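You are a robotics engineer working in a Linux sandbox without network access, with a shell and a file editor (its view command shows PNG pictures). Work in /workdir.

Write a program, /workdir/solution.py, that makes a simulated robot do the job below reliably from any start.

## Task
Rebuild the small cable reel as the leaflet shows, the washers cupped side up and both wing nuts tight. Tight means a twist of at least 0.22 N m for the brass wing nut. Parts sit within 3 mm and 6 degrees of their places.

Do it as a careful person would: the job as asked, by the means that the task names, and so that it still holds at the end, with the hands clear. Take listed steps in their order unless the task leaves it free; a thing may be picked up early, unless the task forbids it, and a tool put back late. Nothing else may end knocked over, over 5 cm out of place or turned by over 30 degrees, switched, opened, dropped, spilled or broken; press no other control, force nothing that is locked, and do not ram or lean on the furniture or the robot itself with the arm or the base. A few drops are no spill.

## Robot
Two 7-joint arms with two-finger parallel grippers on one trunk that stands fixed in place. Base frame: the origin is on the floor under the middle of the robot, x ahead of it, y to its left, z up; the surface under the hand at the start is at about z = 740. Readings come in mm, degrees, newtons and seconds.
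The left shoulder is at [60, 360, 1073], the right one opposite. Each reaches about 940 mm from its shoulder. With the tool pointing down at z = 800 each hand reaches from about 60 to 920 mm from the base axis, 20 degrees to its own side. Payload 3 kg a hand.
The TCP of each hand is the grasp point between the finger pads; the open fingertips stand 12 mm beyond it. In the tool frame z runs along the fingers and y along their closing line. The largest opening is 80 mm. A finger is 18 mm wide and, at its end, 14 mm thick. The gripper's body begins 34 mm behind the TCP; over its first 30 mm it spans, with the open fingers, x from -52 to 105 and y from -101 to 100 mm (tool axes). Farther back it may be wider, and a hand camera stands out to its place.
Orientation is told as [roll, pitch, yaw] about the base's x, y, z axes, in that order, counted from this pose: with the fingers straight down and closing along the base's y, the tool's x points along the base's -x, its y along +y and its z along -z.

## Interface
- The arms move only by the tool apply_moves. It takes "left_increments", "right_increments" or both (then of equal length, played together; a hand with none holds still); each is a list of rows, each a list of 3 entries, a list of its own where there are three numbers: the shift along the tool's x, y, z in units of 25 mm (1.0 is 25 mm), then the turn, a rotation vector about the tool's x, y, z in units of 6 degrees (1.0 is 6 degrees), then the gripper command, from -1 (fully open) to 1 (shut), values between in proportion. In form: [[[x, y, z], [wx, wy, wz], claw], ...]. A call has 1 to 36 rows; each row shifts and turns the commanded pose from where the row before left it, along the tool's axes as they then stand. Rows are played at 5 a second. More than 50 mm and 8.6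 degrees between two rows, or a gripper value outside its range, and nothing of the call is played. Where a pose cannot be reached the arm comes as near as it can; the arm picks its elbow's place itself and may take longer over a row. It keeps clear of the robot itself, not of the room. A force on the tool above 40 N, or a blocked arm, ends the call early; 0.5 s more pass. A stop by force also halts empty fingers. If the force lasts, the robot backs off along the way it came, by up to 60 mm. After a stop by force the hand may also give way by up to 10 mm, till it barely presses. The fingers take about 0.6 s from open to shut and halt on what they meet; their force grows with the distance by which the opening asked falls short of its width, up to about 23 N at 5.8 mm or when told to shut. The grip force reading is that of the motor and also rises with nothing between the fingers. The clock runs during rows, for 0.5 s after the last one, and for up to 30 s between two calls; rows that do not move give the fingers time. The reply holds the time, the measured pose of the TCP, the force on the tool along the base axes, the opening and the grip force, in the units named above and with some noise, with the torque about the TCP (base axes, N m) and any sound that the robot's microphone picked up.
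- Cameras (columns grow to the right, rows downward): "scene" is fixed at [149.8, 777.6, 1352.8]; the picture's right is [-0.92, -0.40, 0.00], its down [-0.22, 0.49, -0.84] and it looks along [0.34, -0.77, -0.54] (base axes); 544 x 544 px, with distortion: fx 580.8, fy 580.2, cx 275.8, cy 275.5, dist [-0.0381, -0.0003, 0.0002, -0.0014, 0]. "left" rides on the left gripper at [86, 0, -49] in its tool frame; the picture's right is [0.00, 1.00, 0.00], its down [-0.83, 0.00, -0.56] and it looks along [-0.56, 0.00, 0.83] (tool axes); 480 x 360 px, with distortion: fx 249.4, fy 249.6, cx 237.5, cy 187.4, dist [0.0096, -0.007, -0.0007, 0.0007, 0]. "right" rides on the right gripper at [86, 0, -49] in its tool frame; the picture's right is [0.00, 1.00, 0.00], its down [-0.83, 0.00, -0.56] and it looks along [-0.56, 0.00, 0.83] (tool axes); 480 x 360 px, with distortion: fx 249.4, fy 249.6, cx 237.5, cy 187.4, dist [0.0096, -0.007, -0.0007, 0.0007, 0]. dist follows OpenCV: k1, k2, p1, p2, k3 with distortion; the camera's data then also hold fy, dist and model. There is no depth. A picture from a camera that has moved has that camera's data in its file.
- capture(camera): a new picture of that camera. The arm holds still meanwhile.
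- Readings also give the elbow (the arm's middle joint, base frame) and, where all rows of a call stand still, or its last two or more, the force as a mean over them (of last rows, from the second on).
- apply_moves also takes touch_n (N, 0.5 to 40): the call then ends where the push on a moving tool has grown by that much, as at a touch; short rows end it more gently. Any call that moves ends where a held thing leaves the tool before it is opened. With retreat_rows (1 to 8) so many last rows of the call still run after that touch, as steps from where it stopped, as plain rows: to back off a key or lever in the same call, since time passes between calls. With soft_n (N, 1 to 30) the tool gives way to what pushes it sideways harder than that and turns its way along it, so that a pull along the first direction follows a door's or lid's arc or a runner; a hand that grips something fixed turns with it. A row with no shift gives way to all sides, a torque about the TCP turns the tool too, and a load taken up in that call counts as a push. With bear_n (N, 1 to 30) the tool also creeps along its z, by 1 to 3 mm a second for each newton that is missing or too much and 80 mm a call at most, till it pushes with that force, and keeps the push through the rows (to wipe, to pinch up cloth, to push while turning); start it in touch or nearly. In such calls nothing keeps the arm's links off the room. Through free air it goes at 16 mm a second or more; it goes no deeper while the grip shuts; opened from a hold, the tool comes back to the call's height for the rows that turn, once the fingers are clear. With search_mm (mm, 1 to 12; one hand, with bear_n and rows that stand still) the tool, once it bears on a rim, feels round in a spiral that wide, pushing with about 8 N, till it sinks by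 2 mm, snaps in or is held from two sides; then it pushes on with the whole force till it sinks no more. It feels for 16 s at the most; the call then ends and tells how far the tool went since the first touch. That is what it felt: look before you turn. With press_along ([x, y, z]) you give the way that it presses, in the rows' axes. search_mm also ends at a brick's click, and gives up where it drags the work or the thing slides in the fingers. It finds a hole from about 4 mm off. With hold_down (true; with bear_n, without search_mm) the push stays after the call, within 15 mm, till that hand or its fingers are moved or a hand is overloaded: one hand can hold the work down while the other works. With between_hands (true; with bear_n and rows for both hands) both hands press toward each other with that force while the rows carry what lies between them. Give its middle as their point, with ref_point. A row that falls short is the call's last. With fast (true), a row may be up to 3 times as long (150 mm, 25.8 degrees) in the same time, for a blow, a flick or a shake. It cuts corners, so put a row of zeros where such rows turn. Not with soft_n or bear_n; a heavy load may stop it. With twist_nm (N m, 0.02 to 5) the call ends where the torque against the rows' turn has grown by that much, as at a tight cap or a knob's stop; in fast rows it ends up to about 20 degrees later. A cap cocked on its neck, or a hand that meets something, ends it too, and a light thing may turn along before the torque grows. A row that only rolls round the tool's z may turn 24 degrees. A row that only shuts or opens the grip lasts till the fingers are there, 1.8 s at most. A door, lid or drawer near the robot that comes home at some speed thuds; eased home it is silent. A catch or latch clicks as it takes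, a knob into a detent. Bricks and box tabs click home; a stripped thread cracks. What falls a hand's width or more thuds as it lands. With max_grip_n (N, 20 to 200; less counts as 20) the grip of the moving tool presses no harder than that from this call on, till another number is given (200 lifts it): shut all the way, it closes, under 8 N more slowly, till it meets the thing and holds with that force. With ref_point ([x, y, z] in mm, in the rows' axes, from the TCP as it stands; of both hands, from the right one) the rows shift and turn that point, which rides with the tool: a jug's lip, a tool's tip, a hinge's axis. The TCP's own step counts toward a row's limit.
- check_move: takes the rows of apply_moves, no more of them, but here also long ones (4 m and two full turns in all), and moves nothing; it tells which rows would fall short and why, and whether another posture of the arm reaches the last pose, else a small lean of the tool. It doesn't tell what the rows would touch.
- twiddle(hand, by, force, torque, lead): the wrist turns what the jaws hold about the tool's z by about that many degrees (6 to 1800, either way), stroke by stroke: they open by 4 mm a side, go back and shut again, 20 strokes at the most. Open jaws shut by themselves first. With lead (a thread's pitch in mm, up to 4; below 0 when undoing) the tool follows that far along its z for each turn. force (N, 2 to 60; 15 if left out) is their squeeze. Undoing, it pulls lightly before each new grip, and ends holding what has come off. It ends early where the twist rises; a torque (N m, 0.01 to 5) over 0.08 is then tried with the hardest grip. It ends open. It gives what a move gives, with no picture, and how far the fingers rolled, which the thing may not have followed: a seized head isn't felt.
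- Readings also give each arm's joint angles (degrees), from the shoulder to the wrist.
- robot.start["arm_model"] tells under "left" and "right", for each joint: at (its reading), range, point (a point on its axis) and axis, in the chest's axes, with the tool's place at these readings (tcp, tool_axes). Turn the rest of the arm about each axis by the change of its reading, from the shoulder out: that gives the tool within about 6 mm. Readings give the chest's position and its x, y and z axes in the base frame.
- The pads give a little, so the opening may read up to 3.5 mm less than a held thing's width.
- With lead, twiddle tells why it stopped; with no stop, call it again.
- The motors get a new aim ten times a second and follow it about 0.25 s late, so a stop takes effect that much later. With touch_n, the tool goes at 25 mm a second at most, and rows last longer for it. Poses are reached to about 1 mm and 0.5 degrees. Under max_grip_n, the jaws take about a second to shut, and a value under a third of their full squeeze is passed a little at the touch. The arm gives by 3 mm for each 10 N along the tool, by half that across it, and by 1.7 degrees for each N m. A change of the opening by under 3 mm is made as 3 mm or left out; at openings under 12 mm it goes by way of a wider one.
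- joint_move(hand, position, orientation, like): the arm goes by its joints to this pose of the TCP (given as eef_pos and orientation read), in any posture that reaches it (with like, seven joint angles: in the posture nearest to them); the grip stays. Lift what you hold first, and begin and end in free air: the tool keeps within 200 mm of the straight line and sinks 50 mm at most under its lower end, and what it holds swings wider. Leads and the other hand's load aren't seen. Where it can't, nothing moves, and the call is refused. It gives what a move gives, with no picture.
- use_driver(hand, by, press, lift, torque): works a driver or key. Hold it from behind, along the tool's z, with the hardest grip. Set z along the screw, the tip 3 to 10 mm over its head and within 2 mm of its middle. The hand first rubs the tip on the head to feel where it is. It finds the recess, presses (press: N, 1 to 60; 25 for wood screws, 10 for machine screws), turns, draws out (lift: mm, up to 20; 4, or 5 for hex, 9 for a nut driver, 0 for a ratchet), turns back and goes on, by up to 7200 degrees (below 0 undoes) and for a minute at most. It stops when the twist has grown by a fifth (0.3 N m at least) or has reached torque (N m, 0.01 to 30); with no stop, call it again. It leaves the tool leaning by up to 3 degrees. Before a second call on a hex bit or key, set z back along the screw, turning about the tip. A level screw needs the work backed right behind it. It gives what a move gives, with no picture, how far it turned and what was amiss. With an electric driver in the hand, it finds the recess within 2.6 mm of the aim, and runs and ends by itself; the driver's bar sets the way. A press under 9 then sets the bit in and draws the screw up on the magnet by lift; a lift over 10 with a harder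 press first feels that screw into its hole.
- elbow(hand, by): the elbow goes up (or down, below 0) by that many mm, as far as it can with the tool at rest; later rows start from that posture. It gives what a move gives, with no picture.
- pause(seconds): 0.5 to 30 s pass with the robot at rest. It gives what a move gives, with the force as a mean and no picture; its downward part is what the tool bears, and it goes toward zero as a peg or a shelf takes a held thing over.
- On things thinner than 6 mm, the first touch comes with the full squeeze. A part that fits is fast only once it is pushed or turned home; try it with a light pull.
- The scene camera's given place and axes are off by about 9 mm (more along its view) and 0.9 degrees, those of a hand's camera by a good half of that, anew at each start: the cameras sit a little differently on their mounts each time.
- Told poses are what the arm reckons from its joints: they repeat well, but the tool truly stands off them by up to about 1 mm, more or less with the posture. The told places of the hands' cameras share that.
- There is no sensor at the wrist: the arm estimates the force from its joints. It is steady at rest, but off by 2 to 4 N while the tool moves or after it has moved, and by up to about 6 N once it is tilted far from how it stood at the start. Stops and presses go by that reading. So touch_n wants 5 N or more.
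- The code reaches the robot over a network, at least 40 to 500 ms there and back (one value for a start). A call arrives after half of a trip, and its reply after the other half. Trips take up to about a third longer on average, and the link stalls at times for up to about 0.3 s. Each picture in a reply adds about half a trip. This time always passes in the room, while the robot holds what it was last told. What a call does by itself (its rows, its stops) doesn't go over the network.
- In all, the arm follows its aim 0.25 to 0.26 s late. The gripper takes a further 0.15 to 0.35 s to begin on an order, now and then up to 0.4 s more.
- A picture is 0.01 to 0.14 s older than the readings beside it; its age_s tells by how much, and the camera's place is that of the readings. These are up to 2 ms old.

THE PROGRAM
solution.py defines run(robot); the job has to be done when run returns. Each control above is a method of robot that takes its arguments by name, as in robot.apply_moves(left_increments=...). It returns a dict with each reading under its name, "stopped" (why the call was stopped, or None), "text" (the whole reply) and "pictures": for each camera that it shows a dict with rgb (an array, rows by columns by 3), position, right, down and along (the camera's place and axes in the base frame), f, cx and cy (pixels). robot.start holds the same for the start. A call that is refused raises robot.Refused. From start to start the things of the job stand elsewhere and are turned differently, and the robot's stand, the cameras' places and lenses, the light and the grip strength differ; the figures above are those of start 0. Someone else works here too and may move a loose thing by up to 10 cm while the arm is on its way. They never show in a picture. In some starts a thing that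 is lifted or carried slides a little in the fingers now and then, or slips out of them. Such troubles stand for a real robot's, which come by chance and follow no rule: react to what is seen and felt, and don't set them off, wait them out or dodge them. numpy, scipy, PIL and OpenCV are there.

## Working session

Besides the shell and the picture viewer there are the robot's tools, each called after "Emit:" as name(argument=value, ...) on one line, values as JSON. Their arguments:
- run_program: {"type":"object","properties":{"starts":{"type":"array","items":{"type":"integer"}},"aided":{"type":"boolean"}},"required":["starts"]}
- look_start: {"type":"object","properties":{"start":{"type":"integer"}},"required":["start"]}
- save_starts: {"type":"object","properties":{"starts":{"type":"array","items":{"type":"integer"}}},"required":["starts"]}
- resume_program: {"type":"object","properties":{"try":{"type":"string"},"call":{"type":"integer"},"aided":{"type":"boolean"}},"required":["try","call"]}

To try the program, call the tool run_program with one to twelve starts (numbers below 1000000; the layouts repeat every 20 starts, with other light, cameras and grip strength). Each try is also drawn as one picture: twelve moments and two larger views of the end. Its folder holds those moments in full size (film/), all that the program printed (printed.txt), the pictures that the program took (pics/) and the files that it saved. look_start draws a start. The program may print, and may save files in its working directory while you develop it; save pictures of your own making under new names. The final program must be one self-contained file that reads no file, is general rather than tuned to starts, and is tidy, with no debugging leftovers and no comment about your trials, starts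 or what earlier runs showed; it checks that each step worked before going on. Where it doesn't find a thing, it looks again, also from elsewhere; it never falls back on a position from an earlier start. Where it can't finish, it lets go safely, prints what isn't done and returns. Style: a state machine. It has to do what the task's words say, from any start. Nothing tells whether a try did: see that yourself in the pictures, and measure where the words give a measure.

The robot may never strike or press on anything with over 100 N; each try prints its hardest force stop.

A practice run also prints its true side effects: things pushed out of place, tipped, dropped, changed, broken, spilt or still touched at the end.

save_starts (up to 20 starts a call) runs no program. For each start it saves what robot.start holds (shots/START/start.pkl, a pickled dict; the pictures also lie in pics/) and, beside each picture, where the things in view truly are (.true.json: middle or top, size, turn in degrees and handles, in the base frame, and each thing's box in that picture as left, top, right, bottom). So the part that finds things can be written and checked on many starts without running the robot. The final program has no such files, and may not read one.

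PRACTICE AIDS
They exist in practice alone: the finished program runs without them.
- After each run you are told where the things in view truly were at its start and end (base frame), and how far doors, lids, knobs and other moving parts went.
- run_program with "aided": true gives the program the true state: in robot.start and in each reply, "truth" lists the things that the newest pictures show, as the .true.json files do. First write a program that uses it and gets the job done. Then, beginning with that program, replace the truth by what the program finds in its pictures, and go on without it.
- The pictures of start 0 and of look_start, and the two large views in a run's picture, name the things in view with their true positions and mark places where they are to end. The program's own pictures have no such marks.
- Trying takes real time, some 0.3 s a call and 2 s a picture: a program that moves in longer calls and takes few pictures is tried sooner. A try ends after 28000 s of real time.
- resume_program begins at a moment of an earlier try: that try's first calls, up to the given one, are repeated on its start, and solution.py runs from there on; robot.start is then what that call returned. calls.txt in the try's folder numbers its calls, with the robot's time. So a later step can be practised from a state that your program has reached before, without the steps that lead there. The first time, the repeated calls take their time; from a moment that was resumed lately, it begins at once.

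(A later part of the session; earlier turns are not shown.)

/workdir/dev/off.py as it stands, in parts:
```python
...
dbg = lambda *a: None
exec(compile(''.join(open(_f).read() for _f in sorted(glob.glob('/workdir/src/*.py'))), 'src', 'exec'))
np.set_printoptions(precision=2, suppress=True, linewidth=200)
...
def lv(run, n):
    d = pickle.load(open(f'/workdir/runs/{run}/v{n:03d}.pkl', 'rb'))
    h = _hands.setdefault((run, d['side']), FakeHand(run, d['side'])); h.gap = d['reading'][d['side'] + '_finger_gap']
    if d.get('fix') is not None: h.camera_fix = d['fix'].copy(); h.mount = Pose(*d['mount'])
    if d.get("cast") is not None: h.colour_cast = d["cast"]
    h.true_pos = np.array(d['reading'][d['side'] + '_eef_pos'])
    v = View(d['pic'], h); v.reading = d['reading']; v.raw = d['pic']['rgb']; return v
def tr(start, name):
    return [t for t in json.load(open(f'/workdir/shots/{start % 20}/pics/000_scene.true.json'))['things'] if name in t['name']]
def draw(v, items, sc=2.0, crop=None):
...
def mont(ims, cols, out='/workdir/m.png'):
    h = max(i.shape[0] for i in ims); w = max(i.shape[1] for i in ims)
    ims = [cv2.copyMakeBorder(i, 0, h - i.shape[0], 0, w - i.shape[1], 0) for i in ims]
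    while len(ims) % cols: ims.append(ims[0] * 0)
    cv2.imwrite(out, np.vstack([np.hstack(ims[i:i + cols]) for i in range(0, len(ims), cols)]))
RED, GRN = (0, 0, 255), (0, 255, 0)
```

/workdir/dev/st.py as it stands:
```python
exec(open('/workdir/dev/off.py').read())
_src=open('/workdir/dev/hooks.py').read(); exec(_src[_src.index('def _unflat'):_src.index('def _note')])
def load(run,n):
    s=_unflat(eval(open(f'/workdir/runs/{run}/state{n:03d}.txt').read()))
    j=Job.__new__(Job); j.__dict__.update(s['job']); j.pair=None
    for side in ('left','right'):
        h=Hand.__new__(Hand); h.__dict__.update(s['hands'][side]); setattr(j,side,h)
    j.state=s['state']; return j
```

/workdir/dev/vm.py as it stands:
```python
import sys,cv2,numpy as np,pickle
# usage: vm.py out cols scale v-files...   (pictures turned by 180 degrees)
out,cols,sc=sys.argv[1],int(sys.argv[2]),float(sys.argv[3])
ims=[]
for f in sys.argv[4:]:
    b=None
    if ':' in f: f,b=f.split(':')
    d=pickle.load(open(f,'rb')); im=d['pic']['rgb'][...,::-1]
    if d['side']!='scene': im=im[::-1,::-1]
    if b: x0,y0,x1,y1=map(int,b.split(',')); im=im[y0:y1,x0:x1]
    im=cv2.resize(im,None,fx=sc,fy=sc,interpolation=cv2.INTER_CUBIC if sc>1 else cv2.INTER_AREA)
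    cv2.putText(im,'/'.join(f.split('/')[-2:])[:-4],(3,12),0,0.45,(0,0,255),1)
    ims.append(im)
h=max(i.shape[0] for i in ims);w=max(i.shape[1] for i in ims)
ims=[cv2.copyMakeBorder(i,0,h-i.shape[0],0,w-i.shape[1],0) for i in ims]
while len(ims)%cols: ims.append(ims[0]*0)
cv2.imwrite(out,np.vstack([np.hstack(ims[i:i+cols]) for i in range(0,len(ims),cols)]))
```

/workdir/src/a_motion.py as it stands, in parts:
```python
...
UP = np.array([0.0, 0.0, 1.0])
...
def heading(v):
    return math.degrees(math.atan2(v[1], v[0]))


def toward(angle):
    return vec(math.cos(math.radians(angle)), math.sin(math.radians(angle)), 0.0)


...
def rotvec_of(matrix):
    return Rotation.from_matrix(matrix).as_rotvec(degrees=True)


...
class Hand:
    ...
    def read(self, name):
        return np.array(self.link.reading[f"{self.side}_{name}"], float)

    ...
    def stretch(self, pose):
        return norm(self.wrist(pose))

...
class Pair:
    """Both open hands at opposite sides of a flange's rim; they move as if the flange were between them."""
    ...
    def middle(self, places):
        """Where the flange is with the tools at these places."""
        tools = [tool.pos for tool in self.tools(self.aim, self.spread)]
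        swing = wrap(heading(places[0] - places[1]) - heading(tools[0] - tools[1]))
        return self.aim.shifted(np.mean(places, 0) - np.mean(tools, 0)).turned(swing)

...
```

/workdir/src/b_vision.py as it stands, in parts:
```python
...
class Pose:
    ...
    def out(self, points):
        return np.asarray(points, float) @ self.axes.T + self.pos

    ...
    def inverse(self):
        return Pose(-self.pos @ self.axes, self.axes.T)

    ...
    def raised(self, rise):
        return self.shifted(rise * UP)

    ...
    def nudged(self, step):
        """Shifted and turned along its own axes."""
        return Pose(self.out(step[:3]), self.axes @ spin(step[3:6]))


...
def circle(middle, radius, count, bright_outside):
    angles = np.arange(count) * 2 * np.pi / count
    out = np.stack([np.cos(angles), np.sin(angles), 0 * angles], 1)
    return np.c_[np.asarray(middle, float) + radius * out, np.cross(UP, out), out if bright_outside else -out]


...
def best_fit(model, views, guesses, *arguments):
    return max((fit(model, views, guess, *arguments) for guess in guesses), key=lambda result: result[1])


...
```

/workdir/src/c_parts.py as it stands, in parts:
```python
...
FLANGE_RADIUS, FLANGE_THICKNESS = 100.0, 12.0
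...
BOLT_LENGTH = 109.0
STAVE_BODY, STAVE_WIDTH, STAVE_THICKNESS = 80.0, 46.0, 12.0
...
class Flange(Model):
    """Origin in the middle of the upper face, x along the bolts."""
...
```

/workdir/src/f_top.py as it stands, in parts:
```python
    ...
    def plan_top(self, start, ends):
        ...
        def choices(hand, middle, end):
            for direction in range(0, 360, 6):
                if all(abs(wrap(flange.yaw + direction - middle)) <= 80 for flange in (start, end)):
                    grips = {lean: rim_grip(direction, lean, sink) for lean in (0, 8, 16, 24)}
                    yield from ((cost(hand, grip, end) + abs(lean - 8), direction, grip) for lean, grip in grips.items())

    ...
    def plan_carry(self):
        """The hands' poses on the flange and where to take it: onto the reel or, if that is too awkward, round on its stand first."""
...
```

View /workdir/m.png

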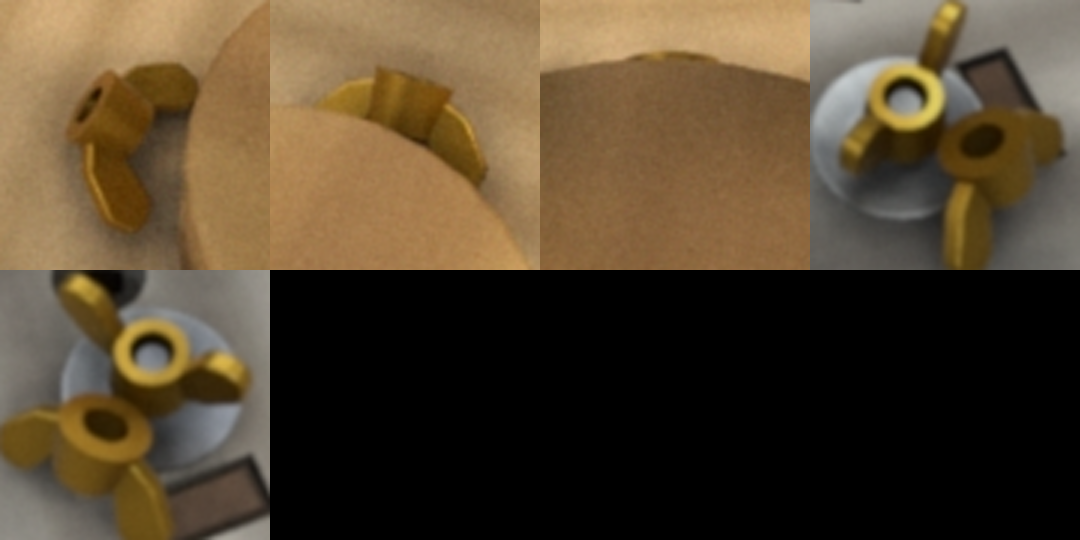

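```bash
cd /workdir && awk '/STATE take_top/{f=1} f' runs/045_start19/log.txt | grep -v ">> app" | sed -n '1,200p' | awk '/TROUBLE/{n++} n<1' | sed -E 's/ j\[.*//; s/ T\[[^]]*\]//' | grep -v "^   #.* r n" | cut -c1-200 | tail -32; python3 dev/vm.py m.png 3 0.75 $(ls runs/045_start19/v*.pkl | awk -F'v|\\.' '$2>=128 && $2<=147' | tail -6)
```

```text
STATE take_top after call 121
  top plan 24.79 True [124.39529026431852, -55.60470973568146] [23.99999999999997, 8.000000000000057] -88.11
   #123 t224.6 apply l n22 p[570.6,-262.8,908.7] o[-0.2,-24.3,-55.1] F[1.0,-1.0,0.4] g80.0/0.1
   #124 capture left
  top seen [-0.69 -1.46  1.54] [ 0.    0.   -0.18] 0.98
   #125 capture right
  top seen [-0.03  0.01 -0.04] [ 0.    0.   -0.05] 0.93
   #126 t227.0 apply l n7 p[570.4,-264.1,811.5] o[-0.2,-24.2,-55.1] F[1.1,-0.1,-1.0] g80.0/0.2
   #127 t229.0 apply l n7 p[569.2,-265.5,786.4] o[-0.2,-24.2,-55.1] F[2.3,-1.7,0.2] g80.0/0.1
   #128 t230.6 apply l n5 p[575.9,-274.6,785.9] o[-0.2,-24.2,-55.1] F[0.4,0.1,0.0] g80.0/0.0
   #129 t232.2 apply l n5 p[576.3,-277.5,784.2] o[-0.3,-24.0,-55.6] F[-4.8,5.1,-1.4] g80.0/0.1
   #130 t233.8 apply l n5 p[576.3,-277.5,798.8] o[-0.2,-23.9,-55.6] F[-7.2,4.3,-0.6] g80.0/0.0
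  squeeze 3.51
STATE set_top after call 130
   #131 t240.9 apply l n32 p[679.2,42.3,875.0] o[0.4,-24.3,-143.2] F[3.1,0.0,0.1] g80.0/0.1
  squeeze 2.99
   #132 capture left
   #133 capture right
  base seen [(array([-0.49, -0.01,  0.11]), -0.17, 0.9), (array([-0.52,  1.45, -1.19]), 0.69, 0.87)]
   #134 t242.5 apply l n3 p[679.1,42.1,871.5] o[0.5,-24.3,-143.3] F[3.5,0.6,-1.4] g80.0/0.1
   #135 t243.7 apply l n3 p[679.4,42.3,871.1] o[0.5,-24.3,-143.3] F[3.9,0.4,-1.5] g80.0/0.1
   #136 t245.9 apply l n8 p[676.7,40.1,859.6] o[0.4,-24.3,-143.7] F[-0.9,0.4,-0.6] g80.0/0.1
  lag [-0.56 -0.96 -0.16] [array([-0.9,  0.4, -0.6]), array([-1.8, -0.3, -3.1])]
   #137 t247.3 apply l n4 p[677.5,40.9,852.0] o[0.4,-24.3,-143.6] F[-0.1,-0.4,0.2] g80.0/0.1
   #138 t250.2 apply l n11 p[678.4,41.0,838.9] o[0.7,-24.3,-143.7] F[1.2,0.2,5.5] g80.0/0.0
  lag [0.64 0.14 0.44] [array([1.2, 0.2, 5.5]), array([-0.8, -2.2,  3.1])]
   #139 t252.4 apply l n8 p[691.0,51.4,838.0] o[0.4,-24.3,-143.7] F[-0.6,-0.5,-1.3] g80.0/0.1
   #140 t254.2 apply l n6 p[691.3,51.8,917.0] o[0.4,-24.4,-143.7] F[-0.6,-1.2,-1.2] g80.0/0.0
   #141 capture left
  top seen [-0.55  0.51  1.13] [-0.02  1.03 -1.14] 0.14
```

View /workdir/m.png

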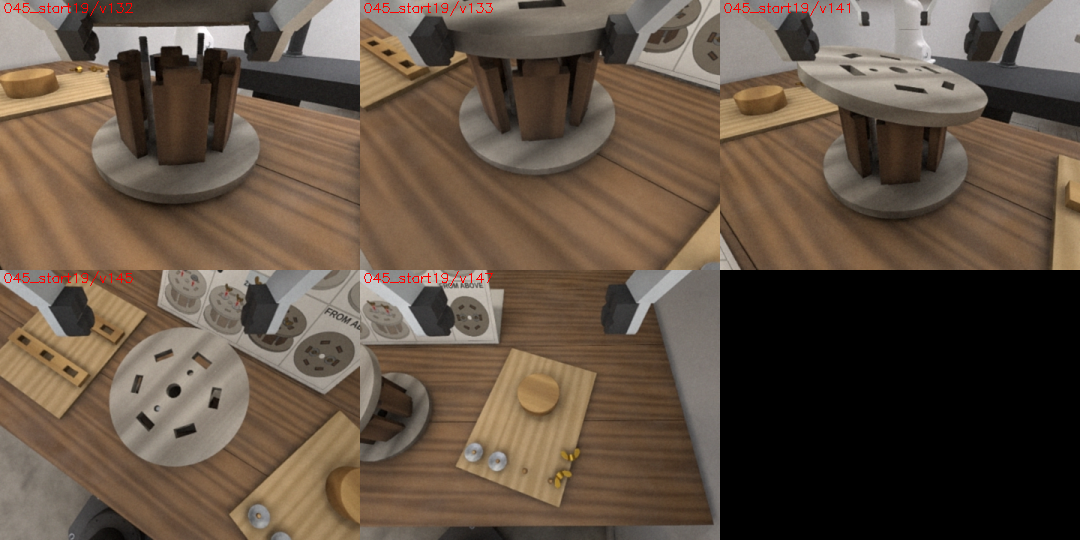

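```bash
cd /workdir && sed -n 36,117p src/c_parts.py; sed -n 198,218p src/c_parts.py; sed -n 186,268p src/b_vision.py; grep -E "#1(29|3[0-9]) .* r n" runs/045_start19/log.txt | sed -E 's/ j\[.*//' | cut -c1-150
```

```text
def stave_blocks(stave):
    return [block(stave, (-7.5, -24.5, -1), (7.5, 24.5, STAVE_BODY + 1)),
            block(stave, (-7.5, -15.5, -TENON_LENGTH - 1), (7.5, 15.5, STAVE_BODY + TENON_LENGTH + 1))]


class Flange(Model):
    """Origin in the middle of the upper face, x along the bolts."""

    def __init__(self, slots=range(6), holes=False):
        edges = [circle((0, 0, 0), 10.7, 14, True)]
        edges += [rectangle(slot_pose(Pose((0, 0, 0)), k), 6.35, 14.3, True) for k in slots]
        edges += [circle((k * BOLT_OFFSET, 0, 0), 4.4, 8, True) for k in (-1, 1) if holes]
        self.openings = np.vstack(edges)
        self.rim = circle((0, 0, 0), FLANGE_RADIUS - 0.3, 100, False)

    def plane(self, view):
        return view.rgb[..., 2]

    def outline(self, eye):
        rim = self.rim.copy()
        wall_seen = (rim[:, :2] @ eye[:2] / FLANGE_RADIUS - FLANGE_RADIUS) / max(eye[2], 1.0)
        rim[wall_seen > 0, 2] = -FLANGE_THICKNESS
        return np.vstack([self.openings, rim[(wall_seen <= 0) | (wall_seen > 0.25)]])


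def slot_contrast(view, pose):
    """How much darker the six slots are than the wood between them."""
    ring = np.array([turn(yaw=30.0 * k) @ (SLOT_CIRCLE + k % 2 * d, (1 - k % 2) * d, 0) for k in range(12) for d in (-8, 0, 8)])
    light = view.sample(view.blue, pose.out(ring)).reshape(6, 2, 3).mean(2)
    return float(np.mean(light[:, 1] - light[:, 0]))


def find_flange(view, near, half, model=Flange(), blocks=()):
    """A flange whose face lies at the height of the pose near; of its six like yaws, the nearest to that pose's."""
    cell = 4.0
    values, valid, points = view.plan(view.greyness, near.pos, half, cell)
    radius = np.hypot(*cell_grid(125.0, cell))
    score = match(values, valid, (radius > 70) & (radius < 95), (radius > 107) & (radius < 125))
    best, best_share = None, 0.55
    for i, j in peaks(score, 4, 15):
        guesses = [Pose(points[i, j] + (x, y, 0), yaw=near.yaw + yaw) for x in (-6, 0, 6) for y in (-6, 0, 6) for yaw in range(-30, 30, 3)]
        guess = max(guesses, key=lambda pose: slot_contrast(view, pose))
        pose, share = fit(model, [view], guess, (15, 15, 3, 0, 0, 10), (10, 7, 4, 2, 1.5), blocks)
        if share > best_share and abs(pose.pos[2] - near.pos[2]) < 24:
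            best, best_share = pose, share
    return best


def agree(views, flange):
    """Shifts the camera on its hand till the views show the flange in about one place; gives that pose."""
    sightings = [(view, find_flange(view, flange, 150.0)) for view in views]
    rows = [np.c_[np.eye(3), -view.told.axes, seen.pos - flange.pos] for view, seen in sightings if seen]
    system = np.vstack(rows + [np.c_[np.diag([0.01, 0.01, 0.05, 0.1, 0.1, 0.1]), np.zeros(6)]])
    shifts = np.linalg.lstsq(system[:, :6], system[:, 6], rcond=None)[0]
    views[0].hand.camera_fix[:3] += shifts[3:]
    return flange.shifted(shifts[:3])


def bolt_contrast(views, flange):
    """How plainly the views show two bolts that stand on the flange's x axis."""
    total = []
    for view, k in itertools.product(views, (0, 1)):
        shank = bolt_pose(flange, k).out(np.outer(np.linspace(3, BOLT_LENGTH - 5, 30), UP))
        side = np.cross(UP, shank[0] - view.camera.pos)
        side *= 7.0 / max(norm(side), 1e-6)
        left, middle, right = (np.stack([view.sample(view.log[..., c], shank + s * side) for c in range(3)], 1) for s in (-1, 0, 1))
        total.append(np.median(np.minimum(np.abs(middle - left).max(1), np.abs(middle - right).max(1))))
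    return np.mean(total)


def along_bolts(views, flange):
    """The flange's pose, turned by whole slots so that x runs through its two bolts."""
    return max((flange.turned(yaw) for yaw in (0, 60, -60)), key=lambda pose: bolt_contrast(views, pose))


def along_holes(views, flange):
    """The flange's pose, turned by whole slots so that x runs through its two bolt holes."""
    def light(pose):
        return sum(view.sample(view.blue, np.array([bolt_pose(pose, k).pos for k in (0, 1)])).sum() for view in views)
    return min((flange.turned(yaw) for yaw in (0, 60, -60)), key=light)


        return np.vstack([super().outline(eye)] + [placed(Stave(True).outline(stave.into(eye))[::3], stave) for stave in self.staves])


class Drum(Model):
    """The bolted flange with all its staves, seen from the side."""
    either_way = True

    def plane(self, view):
        return view.rgb[..., 2]

    def outline(self, eye):
        staves = [slot_pose(Pose((0, 0, 0)), k) for k in range(6)]
        edges = [Flange(()).outline(eye)[14:]]
        for stave in staves:
            if stave.into(eye)[0] > 20:
                edges.append(placed(segment((6, -23, 0), (6, 23, 0), -UP, 2.0), stave))
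                edges += [placed(segment((6, y, 0), (6, y, 25), (0, y / 23, 0), 2.0), stave) for y in (-22.85, 22.85) if np.sign(y) * stave.into(eye)[1] < 23]
        edges = np.vstack(edges)
        return edges[edges[:, :2] @ eye[:2] > -20.0 * norm(eye[:2])]


    return np.c_[pose.out(outline[:, :3]), outline[:, 3:6] @ pose.axes.T, outline[:, 6:] @ pose.axes.T]


def find_edges(view, image, outline, reach, either_way=False):
    """Looks across each piece of the outline for its edge; gives pixels, normals and which were found."""
    points = outline[:, :3]
    pixels = view.project(points)
    along = view.project(points + outline[:, 3:6]) - pixels
    along /= np.maximum(np.linalg.norm(along, axis=1, keepdims=True), 1e-9)
    normal = np.stack([-along[:, 1], along[:, 0]], 1)
    normal *= np.sign((normal * (view.project(points + outline[:, 6:]) - pixels)).sum(1))[:, None]
    offsets = np.arange(-reach - 1.25, reach + 1.26, 0.25)
    line = pixels[:, None] + offsets[None, :, None] * normal[:, None]
    profile = sum(pick_pixels(image, line + k * along[:, None]) for k in (-1, 0, 1)) / 3
    slope, offsets = (profile[:, 8:] - profile[:, :-8]) / 2.0, offsets[4:-4]
    if either_way:
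        slope = np.abs(slope)
    peak = (slope[:, 1:-1] >= slope[:, :-2]) & (slope[:, 1:-1] >= slope[:, 2:])
    best = 1 + (peak * slope[:, 1:-1] * np.exp(-0.5 * (offsets[1:-1] / reach) ** 2)).argmax(1)
    index = np.arange(len(points))
    before, top, after = slope[index, best - 1], slope[index, best], slope[index, best + 1]
    fine = np.clip(0.5 * (before - after) / np.minimum(before - 2 * top + after, -1e-9), -1, 1)
    found = peak[index, best - 1] & (top > 0.025 * np.median(profile, 1).clip(20.0))
    return pixels + (offsets[best] + 0.25 * fine)[:, None] * normal, normal, found


class Model:
    """The edges of a thing that a camera at a given place can see, and the colour plane that shows them."""
    either_way = False

    def plane(self, view):
        return view.rgb[..., 1]

    def outline(self, eye):
        raise NotImplementedError


def fit(model, views, pose, freedom, reaches=(6, 3, 2, 1.5), blocks=(), camera_freedom=None):
    """Moves the pose till the model's edges lie on those in the views; gives it with the share of edges that match.

    freedom tells how far the pose may be off along and about its own axes (0: not at all).
    With camera_freedom the place of the camera on its hand is corrected too.
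    """
    hand = views[0].hand
    spread = np.r_[freedom, np.zeros(6) if camera_freedom is None else camera_freedom].astype(float)
    free = spread > 0
    state = np.r_[np.zeros(6), hand.camera_fix]
    share = 0.0
    for reach in reaches:
        now, sightings, expected = pose.nudged(state), [], 0
        for view in views:
            outline = model.outline(now.into(view.camera.pos))
            outline = outline[view.sees(now.out(outline[:, :3]), blocks)]
            pixels, normals, found = find_edges(view, model.plane(view), placed(outline, now), reach, model.either_way)
            sightings.append((view, outline[found, :3], pixels[found], normals[found]))
            expected += len(outline)
        if sum(len(s[1]) for s in sightings) < 12:
            return pose, 0.0

        def misses(values):
            trial = state.copy()
            trial[free] = values
            there = pose.nudged(trial)
            return np.concatenate([((view.project(there.out(points), view.told.nudged(trial[6:])) - pixels) * normals).sum(1)
                                   for view, points, pixels, normals in sightings])

        soft = max(0.3, reach / 4)
        for _ in range(4):
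            values = state[free]
            miss = misses(values)
            slopes = np.stack([(misses(values + 0.01 * unit) - miss) / 0.01 for unit in np.eye(len(values))], 1)
            weight = 1 / (1 + (miss / soft) ** 2) / (2.5 * soft) ** 2
            state[free] -= np.linalg.solve(slopes.T @ (slopes * weight[:, None]) + np.diag(spread[free] ** -2.0),
                                           slopes.T @ (weight * miss) + values / spread[free] ** 2)
        hand.camera_fix = state[6:].copy()
        share = float((np.abs(misses(state[free])) < 0.8).sum() / expected)
    return pose.nudged(state), share


def best_fit(model, views, guesses, *arguments):
    return max((fit(model, views, guess, *arguments) for guess in guesses), key=lambda result: result[1])


   #129 t232.2 apply r n5 p[689.9,-443.6,790.7] o[-0.2,-7.7,124.0] F[7.2,-6.1,-4.1] T[-0.13,0.08,0.11] g80.0/0.1
   #130 t233.8 apply r n5 p[689.8,-443.6,805.9] o[-0.2,-7.6,124.0] F[6.1,-5.9,-4.5] T[-0.26,0.17,-0.13] g80.0/0.0
   #131 t240.9 apply r n32 p[518.2,-76.7,880.1] o[0.4,-7.6,36.7] F[-5.1,-1.4,-4.0] T[-0.18,-0.06,0.41] g80.0/0.1
   #134 t242.5 apply r n3 p[518.1,-76.8,876.4] o[0.5,-7.6,36.7] F[-5.2,-1.5,-3.9] T[-0.11,0.01,0.43] g80.0/0.1
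   #135 t243.7 apply r n3 p[518.6,-77.5,875.3] o[0.4,-7.8,37.0] F[-4.6,-0.8,-4.3] T[-0.25,0.01,0.37] g80.0/0.0
   #136 t245.9 apply r n8 p[519.4,-77.4,866.2] o[0.4,-8.1,36.9] F[-1.8,-0.3,-3.1] T[-0.43,0.15,0.41] g80.0/0.0
   #137 t247.3 apply r n4 p[519.8,-76.1,858.4] o[0.4,-8.1,36.5] F[-1.3,0.8,-0.8] T[-0.28,0.1,0.36] g80.0/0.1
   #138 t250.2 apply r n11 p[520.1,-76.1,844.1] o[0.1,-8.4,36.3] F[-0.8,-2.2,3.1] T[-0.17,0.09,0.11] g80.0/0.0
   #139 t252.4 apply r n8 p[505.6,-86.6,843.7] o[0.4,-8.1,36.4] F[0.7,-0.2,-2.1] T[-0.08,0.15,0.19] g80.0/0.1
```

```bash
cd /workdir && cat > /tmp/a.py <<'EOF'
exec(open('/workdir/dev/st.py').read())
dbg=lambda *a:None
def info(run):
    L=open(f'runs/{run}/log.txt').read().split('\n'); st=None; caps=[]; n0=None
    for l in L:
        if l.startswith('STATE'):
            st=l.split()[1]
            if st=='take_top': t0=int(l.split()[-1])
            if st=='set_top':
                if n0: break
                n0=int(l.split()[-1])
        if st=='set_top' and 'capture' in l: caps.append(int(l.split()[0][1:]))
    j0=load(run,t0); j=load(run,n0)
    grips,end=j0.plan_carry()
    V=[lv(run,n) for n in caps[:2]]
    hs=(j.left,j.right)
    pair=Pair.__new__(Pair); pair.grips=grips; pair.spread=-5.0; pair.aim=end.raised(BOLT_LENGTH-STAVE_BODY+8)
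    fl=pair.middle([np.array(V[1].reading[s+'_eef_pos']) for s in ('left','right')])
    return j,V,fl,grips
if __name__=='__main__':
    j,V,fl,grips=info('045_start19')
    print(fl.pos,fl.yaw,j.base.pos,j.base.yaw)
    rim=np.vstack([circle((0,0,z),100,120,True)[:,:3] for z in (0,-12)])
    mont([draw(v,[(rim,fl,RED),(Flange(holes=True).openings[:,:3],fl,GRN)],2.0)[:330] for v in V],1)
EOF
cp /tmp/a.py dev/topv.py; python3 dev/topv.py
```

```text
[598.22 -17.55 885.34] -17.530765609948137 [598.64 -18.75 756.85] -17.716916184977578
```

View /workdir/m.png

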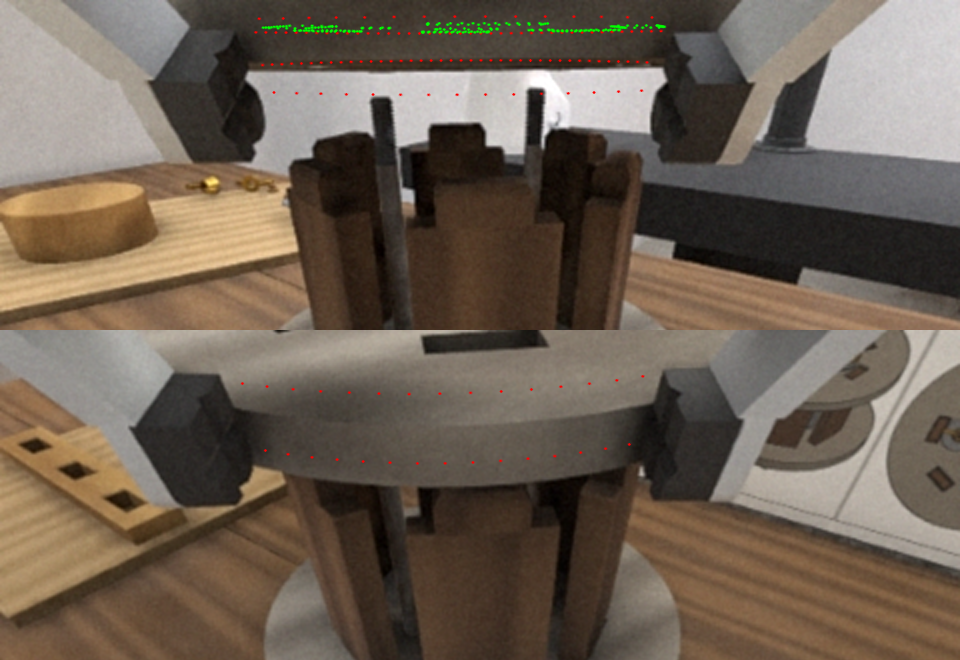

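```bash
cd /workdir && for r in $(ls -d runs/0[2-4]*); do awk -v r=${r#runs/} '/top plan/{gsub(/[\[\],]/," "); p=sprintf("cost %.0f lean %.0f %.0f swing %.0f",$3,$7,$8,$9); s=""} /squeeze/{s=s" "$2} /^STATE/{st=$2} st=="set_top"&&/top seen/{t=$NF; if(!d){print r,p,"sq",s,"share",t; d=1}}' $r/log.txt 2>/dev/null; done | sort -k5,6 | awk '{k=$5" "$6; n[k]++; if($5>=16||$6>=16) print} END{for(k in n) print "count",k,n[k]}'
```

```text
041_start13 cost 59 lean 0 24 swing 0 sq  4.02 3.0 share 0.89
042_start13 cost 63 lean 0 24 swing -91 sq  3.59 2.91 share 0.89
024_start1 cost 18 lean 110 0 swing 8 sq  4.66 4.43 share 0.87
025_start5 cost 3 lean 146 0 swing 8 sq  4.25 4.37 share 0.87
026_start0 cost 10 lean 16 8 swing 0 sq  3.99 3.6 share 0.93
027_start0 cost 10 lean 16 8 swing 0 sq  4.16 4.01 share 0.94
041_start0 cost 10 lean 16 8 swing 0 sq  3.99 3.6 share 0.94
042_start0 cost 10 lean 16 8 swing -45 sq  3.99 3.97 share 0.92
042_start3 cost 11 lean 16 8 swing -88 sq  4.5 4.66 share 0.9
044_start3 cost 11 lean 16 8 swing -87 sq  4.14 4.38 share 0.91
042_start10 cost 128 lean 24 8 swing -3 sq  3.85 3.3 share 0.93
044_start10 cost 128 lean 24 8 swing -3 sq  3.82 3.55 share 0.9
045_start10 cost 127 lean 24 8 swing -3 sq  3.89 3.97 share 0.91
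045_start19 cost 25 lean 24 8 swing -88 sq  3.51 2.99 share 0.14
025_start6 cost 2 lean 53 0 swing 8 sq  4.38 4.25 share 0.88
025_start0 cost 10 lean 76 0 swing 16 sq  3.87 3.72 share 0.93
044_start14 cost 42 lean 8 16 swing -81 sq  4.3 4.71 share 0.92
041_start14 cost 46 lean 8 24 swing 0 sq  3.8 3.62 share 0.91
count 0 24 2
count 24 8 4
count 110 0 1
count 8 8 16
count 146 0 1
count 76 0 1
count 53 0 1
count 8 24 1
count 16 8 6
count 8 16 1
```

```bash
cd /workdir && cat > /tmp/b.py <<'EOF'
__name__='x'
exec(open('/workdir/dev/topv.py').read())
class HeldFlange(Flange):
    either_way=True
    def __init__(s): super().__init__(holes=True)
    def outline(s, eye):
        near = s.rim[:, :2] @ eye[:2] > FLANGE_RADIUS ** 2 + 500
        low = s.rim - np.r_[0,0,FLANGE_THICKNESS,np.zeros(6)]
        return np.vstack([s.rim[near | (eye[2] > 8)], low[near | (eye[2] < -15)], s.openings[:len(s.openings) * int(eye[2] > 15)]])
ims=[]
for run in sys.argv[1:]:
    try: j,V,fl,grips=info(run)
    except Exception as e: print(run,e); continue
    u=toward(heading(grips[0].pos-grips[1].pos)); ax=np.cross(u,UP)
    G=[fl.nudged(np.r_[0,0,(a+b)/2,ax*math.degrees((a-b)/184)]) for a in (-3,0,3,6,9,12,15) for b in (-4,-2,0,3,6,9)]
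    f,sh=best_fit(HeldFlange(),V,G,(2,2,2,1,1,2),(4,2,1.5))
    d=fl.inverse()@f
    print(run,[round(180-g.tilt) for g in grips],'dz l/r',[round(float(d.out(s*92*u)[2]),1) for s in (1,-1)],'along,across',round(d.pos@u,1),round(d.pos@ax,1),'roll %.1f yaw %.1f'%(rotvec_of(d.axes)@u,d.yaw),round(sh,2))
    if run in ('045_start19','045_start10'): ims+=[draw(v,[(HeldFlange(),f,RED)],1.2)[:200] for v in V]
mont(ims,2)
EOF
python3 /tmp/b.py 045_start19 045_start10 044_start10 044_start14 044_start3 044_start8 044_start9 045_start{1,2,5,7,11,16,17}
```

```text
045_start19 [24, 8] dz l/r [11.3, -4.7] along,across -2.5 -1.3 roll 0.2 yaw 0.2 0.58
045_start10 [24, 8] dz l/r [2.0, 4.4] along,across -0.2 -0.0 roll 0.4 yaw -0.0 0.54
044_start10 [24, 8] dz l/r [5.9, -6.9] along,across -0.1 -0.7 roll 0.9 yaw -0.0 0.51
044_start14 [8, 16] dz l/r [0.7, 1.2] along,across 0.8 -0.2 roll -0.0 yaw 0.0 0.47
044_start3 [16, 8] dz l/r [6.0, 2.2] along,across 1.7 0.1 roll 0.2 yaw -0.0 0.64
044_start8 [8, 8] dz l/r [1.6, 0.9] along,across 0.9 0.1 roll -0.1 yaw -0.1 0.58
044_start9 [8, 8] dz l/r [-0.6, 1.2] along,across 1.1 0.2 roll 0.0 yaw -0.2 0.8
045_start1 [8, 8] dz l/r [0.1, 2.6] along,across 0.5 0.1 roll 0.2 yaw -0.1 0.45
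045_start2 [8, 8] dz l/r [0.8, 8.5] along,across 0.6 0.0 roll -0.1 yaw 0.0 0.42
045_start5 [8, 8] dz l/r [-0.9, 1.9] along,across 0.3 0.2 roll 0.3 yaw -0.1 0.8
045_start7 [8, 8] dz l/r [1.7, -2.3] along,across 0.2 0.5 roll 0.2 yaw -0.1 0.73
045_start11 [8, 8] dz l/r [-0.5, 1.2] along,across -0.3 -0.4 roll -0.3 yaw -0.1 0.76
045_start16 [8, 8] dz l/r [-1.0, 5.3] along,across 0.0 -0.2 roll -0.1 yaw -0.1 0.3
045_start17 [8, 8] dz l/r [0.6, 5.4] along,across 0.6 0.8 roll 0.5 yaw 0.0 0.68
```

View /workdir/m.png

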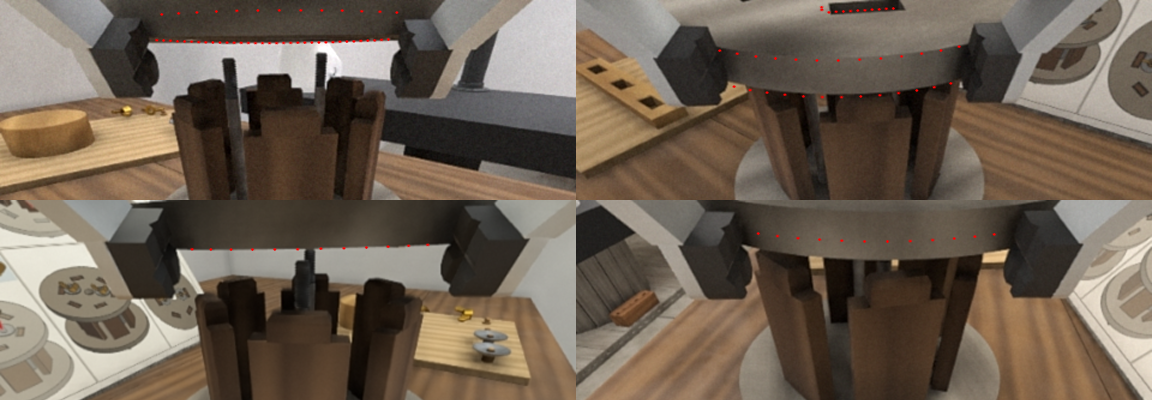

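```bash
cd /workdir && cat > /tmp/c.py <<'EOF'
exec(open('/workdir/dev/st.py').read())
import inspect
src=''.join(open(f).read() for f in sorted(glob.glob('/workdir/src/*.py')))
from multiprocessing import Pool
def one(a):
    s,leans=a
    g={'dbg':lambda *a:None}; exec(src.replace('(0, 8, 16, 24)',str(leans)),g)
    P=g['Pose']; j=g['Job'].__new__(g['Job'])
    for side in ('left','right'):
        h=g['Hand'].__new__(g['Hand']); h.side=side; setattr(j,side,h)
    b=tr(s,'bolted')[0]; t=tr(s,'loose')[0]
    j.base=P((*b['middle'][:2],757),yaw=b['turn']) ; j.top=P((*t['middle'][:2],796),yaw=t['turn'])
    out=[]
    for k in range(3):
        log=[]; g['dbg']=lambda *a:log.append(a)
        grips,end=j.plan_carry()
        st=max(h.stretch((f@gr).raised(r)) for h,gr in zip((j.left,j.right),grips) for f in (j.top,end) for r in (0,898-f.pos[2]))
        out.append(f"{log[0][1]:.0f}/{log[0][4][0]:.0f},{log[0][4][1]:.0f}/s{st:.0f}")
        if log[0][2]: break
        j.top=end
    return '>'.join(out)
print(tr(0,'bolted')[0].keys())
sets=[(0,8,16,24),(8,16),(8,13,18)]
with Pool(os.cpu_count()) as p: R=p.map(one,[(s,l) for s in range(20) for l in sets])
for s in range(20): print(s,*[f'{r:38s}' for r in R[3*s:3*s+3]])
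EOF
python3 - <<'EOF'
import json
t=json.load(open('/workdir/shots/0/pics/000_scene.true.json'))['things'][0]; print(t)
EOF
nproc
```

```text
{'name': 'bolted reel flange', 'centre': [456.0, 15.0, 803.0], 'size': [200.0, 200.0, 126.0], 'yaw': 45.0, 'tilt': 0, 'foot_top_z': [740.0, 866.0], 'box': [236, 241, 351, 342]}
2
```

```bash
cd /workdir && sed -i "s/\['middle'\]/['centre']/g; s/\['turn'\]/['yaw']/g; /^print(tr(0/d" /tmp/c.py && cp /tmp/c.py dev/leans.py && time python3 dev/leans.py
```

```text
0 10/16,8/s516                           10/16,8/s516                           7/13,8/s523                           
1 34/8,16/s594                           34/8,16/s594                           31/8,13/s594                          
2 1/8,8/s615                             1/8,8/s615                             1/8,8/s615                            
3 11/16,8/s645                           11/16,8/s645                           13/18,8/s639                          
4 9/16,8/s664                            9/16,8/s664                            11/18,8/s660                          
5 6/8,8/s667                             6/8,8/s667                             6/8,8/s667                            
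6 2/8,8/s663                             2/8,8/s663                             2/8,8/s663                            
7 2/8,8/s564                             2/8,8/s564                             2/8,8/s564                            
8 1/8,8/s616                             1/8,8/s616                             1/8,8/s616                            
9 2/8,8/s616                             2/8,8/s616                             2/8,8/s616                            
10 294/24,0/s704>134/24,8/s703            698/16,8/s722>330/16,8/s714            611/18,8/s717>244/18,8/s708           
11 1/8,8/s627                             1/8,8/s627                             1/8,8/s627                            
12 3/8,8/s589                             3/8,8/s589                             3/8,8/s589                            
13 58/0,24/s606                           73/8,16/s580                           71/8,13/s580                          
14 53/8,16/s659                           53/8,16/s659                           51/8,18/s659                          
15 1/8,8/s634                             1/8,8/s634                             1/8,8/s634                            
16 2/8,8/s659                             2/8,8/s659                             2/8,8/s659                            
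17 1/8,8/s599                             1/8,8/s599                             1/8,8/s599                            
18 18/24,8/s586                           18/16,16/s604                          17/18,13/s599                         
19 25/24,8/s668                           63/16,8/s689                           51/18,8/s684                          
real	0m8.114s
user	0m15.511s
sys	0m0.139s
```

```bash
cd /workdir && grep -n "" runs/045_start11/log.txt | awk -F: '/TROUBLE/{print $1}' | head -1 | (read n; sed -n "$((n-26)),$((n+1))p" runs/045_start11/log.txt) | sed -E 's/ j\[.*//' | grep -v "capture" | cut -c1-170; for r in runs/04[45]_*; do awk '/^STATE/{s=$2} s=="set_top"&&/lag/{n++} END{printf "%d ", n}' $r/log.txt; done
```

```text
   #395 t684.2 apply r n3 p[515.5,64.9,868.5] o[-0.3,0.0,155.4] F[-0.4,-2.2,18.0] T[-0.04,0.16,-0.03] g13.9/35.9
  twist 8 -0.07 [-1.9 -1.2 -0.3] 1.0
   #396 t685.5 apply r n3 p[515.5,64.8,868.5] o[-0.4,-0.3,147.2] F[-0.5,-2.9,17.9] T[-0.01,0.04,0.02] g13.9/35.9
  twist 8 -0.02 [-2.  -1.9 -0.4] 1.0
   #397 t686.7 apply r n3 p[515.4,64.7,868.3] o[-0.5,-0.3,139.3] F[0.9,-2.7,17.4] T[-0.05,0.15,0.01] g13.9/35.4
  twist 8 -0.03 [-0.6 -1.7 -0.9] 0.8
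   #398 t687.9 apply r n3 p[515.3,64.5,868.2] o[-0.4,-0.5,131.5] F[-0.4,-2.0,16.8] T[-0.02,0.08,0.11] g13.9/36.2
  twist 8 0.07 [-1.9 -1.  -1.5] 0.7
   #399 t689.2 apply r n3 p[515.2,64.5,868.0] o[-0.6,-0.2,123.1] F[-0.8,-3.3,18.2] T[0.13,0.15,0.14] g13.9/36.0
  twist 8 0.1 [-2.3 -2.3 -0.1] 0.5
   #400 t690.4 apply r n3 p[515.2,64.5,867.9] o[-0.4,-0.3,115.3] F[-0.8,-4.6,19.2] T[0.08,0.05,0.18] g13.9/36.4
  twist 8 0.14 [-2.3 -3.6  0.9] 0.4
  swing [ 0.1  -0.31  0.06] -0.06 0.93
   #402 t691.9 apply r n3 p[515.1,64.5,867.9] o[-0.4,-0.3,111.4] F[2.2,-1.4,16.7] T[0.18,0.1,0.15] g13.9/36.3
  twist 4 0.11 [ 0.7 -0.4 -1.6] 0.4
   #403 t693.1 apply r n3 p[515.0,64.5,867.8] o[-0.4,-0.4,103.3] F[1.9,-1.8,19.4] T[0.06,0.12,0.1] g13.9/35.9
  twist 8 0.06 [ 0.4 -0.8  1.1] 0.3
   #404 t694.3 apply r n3 p[515.0,64.5,867.8] o[-0.4,-0.5,95.5] F[3.0,-1.2,17.3] T[0.07,0.27,0.07] g13.9/35.7
  twist 8 0.03 [ 1.5 -0.2 -1. ] 0.3
   #405 t695.6 apply r n3 p[514.9,64.5,867.8] o[-0.3,-0.6,87.3] F[0.1,-2.2,20.0] T[0.24,0.4,0.22] g13.9/36.1
  twist 8 0.18 [-1.4 -1.2  1.7] 0.3
  swing [ 0.52 -0.09  0.03] -0.04 0.84
   #407 t696.7 apply r n3 p[514.9,64.9,867.9] o[-0.1,-0.4,87.1] F[0.4,-2.6,0.7] T[0.18,0.22,0.19] g13.9/35.5
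      >> stopped in row 2 (right hand): the force on the tool passed its limit at 40 N (the readings are from after the stop); the commanded pose is now the measured one
TROUBLE run_down the right hand did not get through: stopped in row 2 (right hand): the force on the tool passed its limit at 40 N (the readings are from after the stop);
STATE check_small_parts after call 407
2 2 2 2 2 2 2 2 2 2 2 2 2 2 2 2 
```

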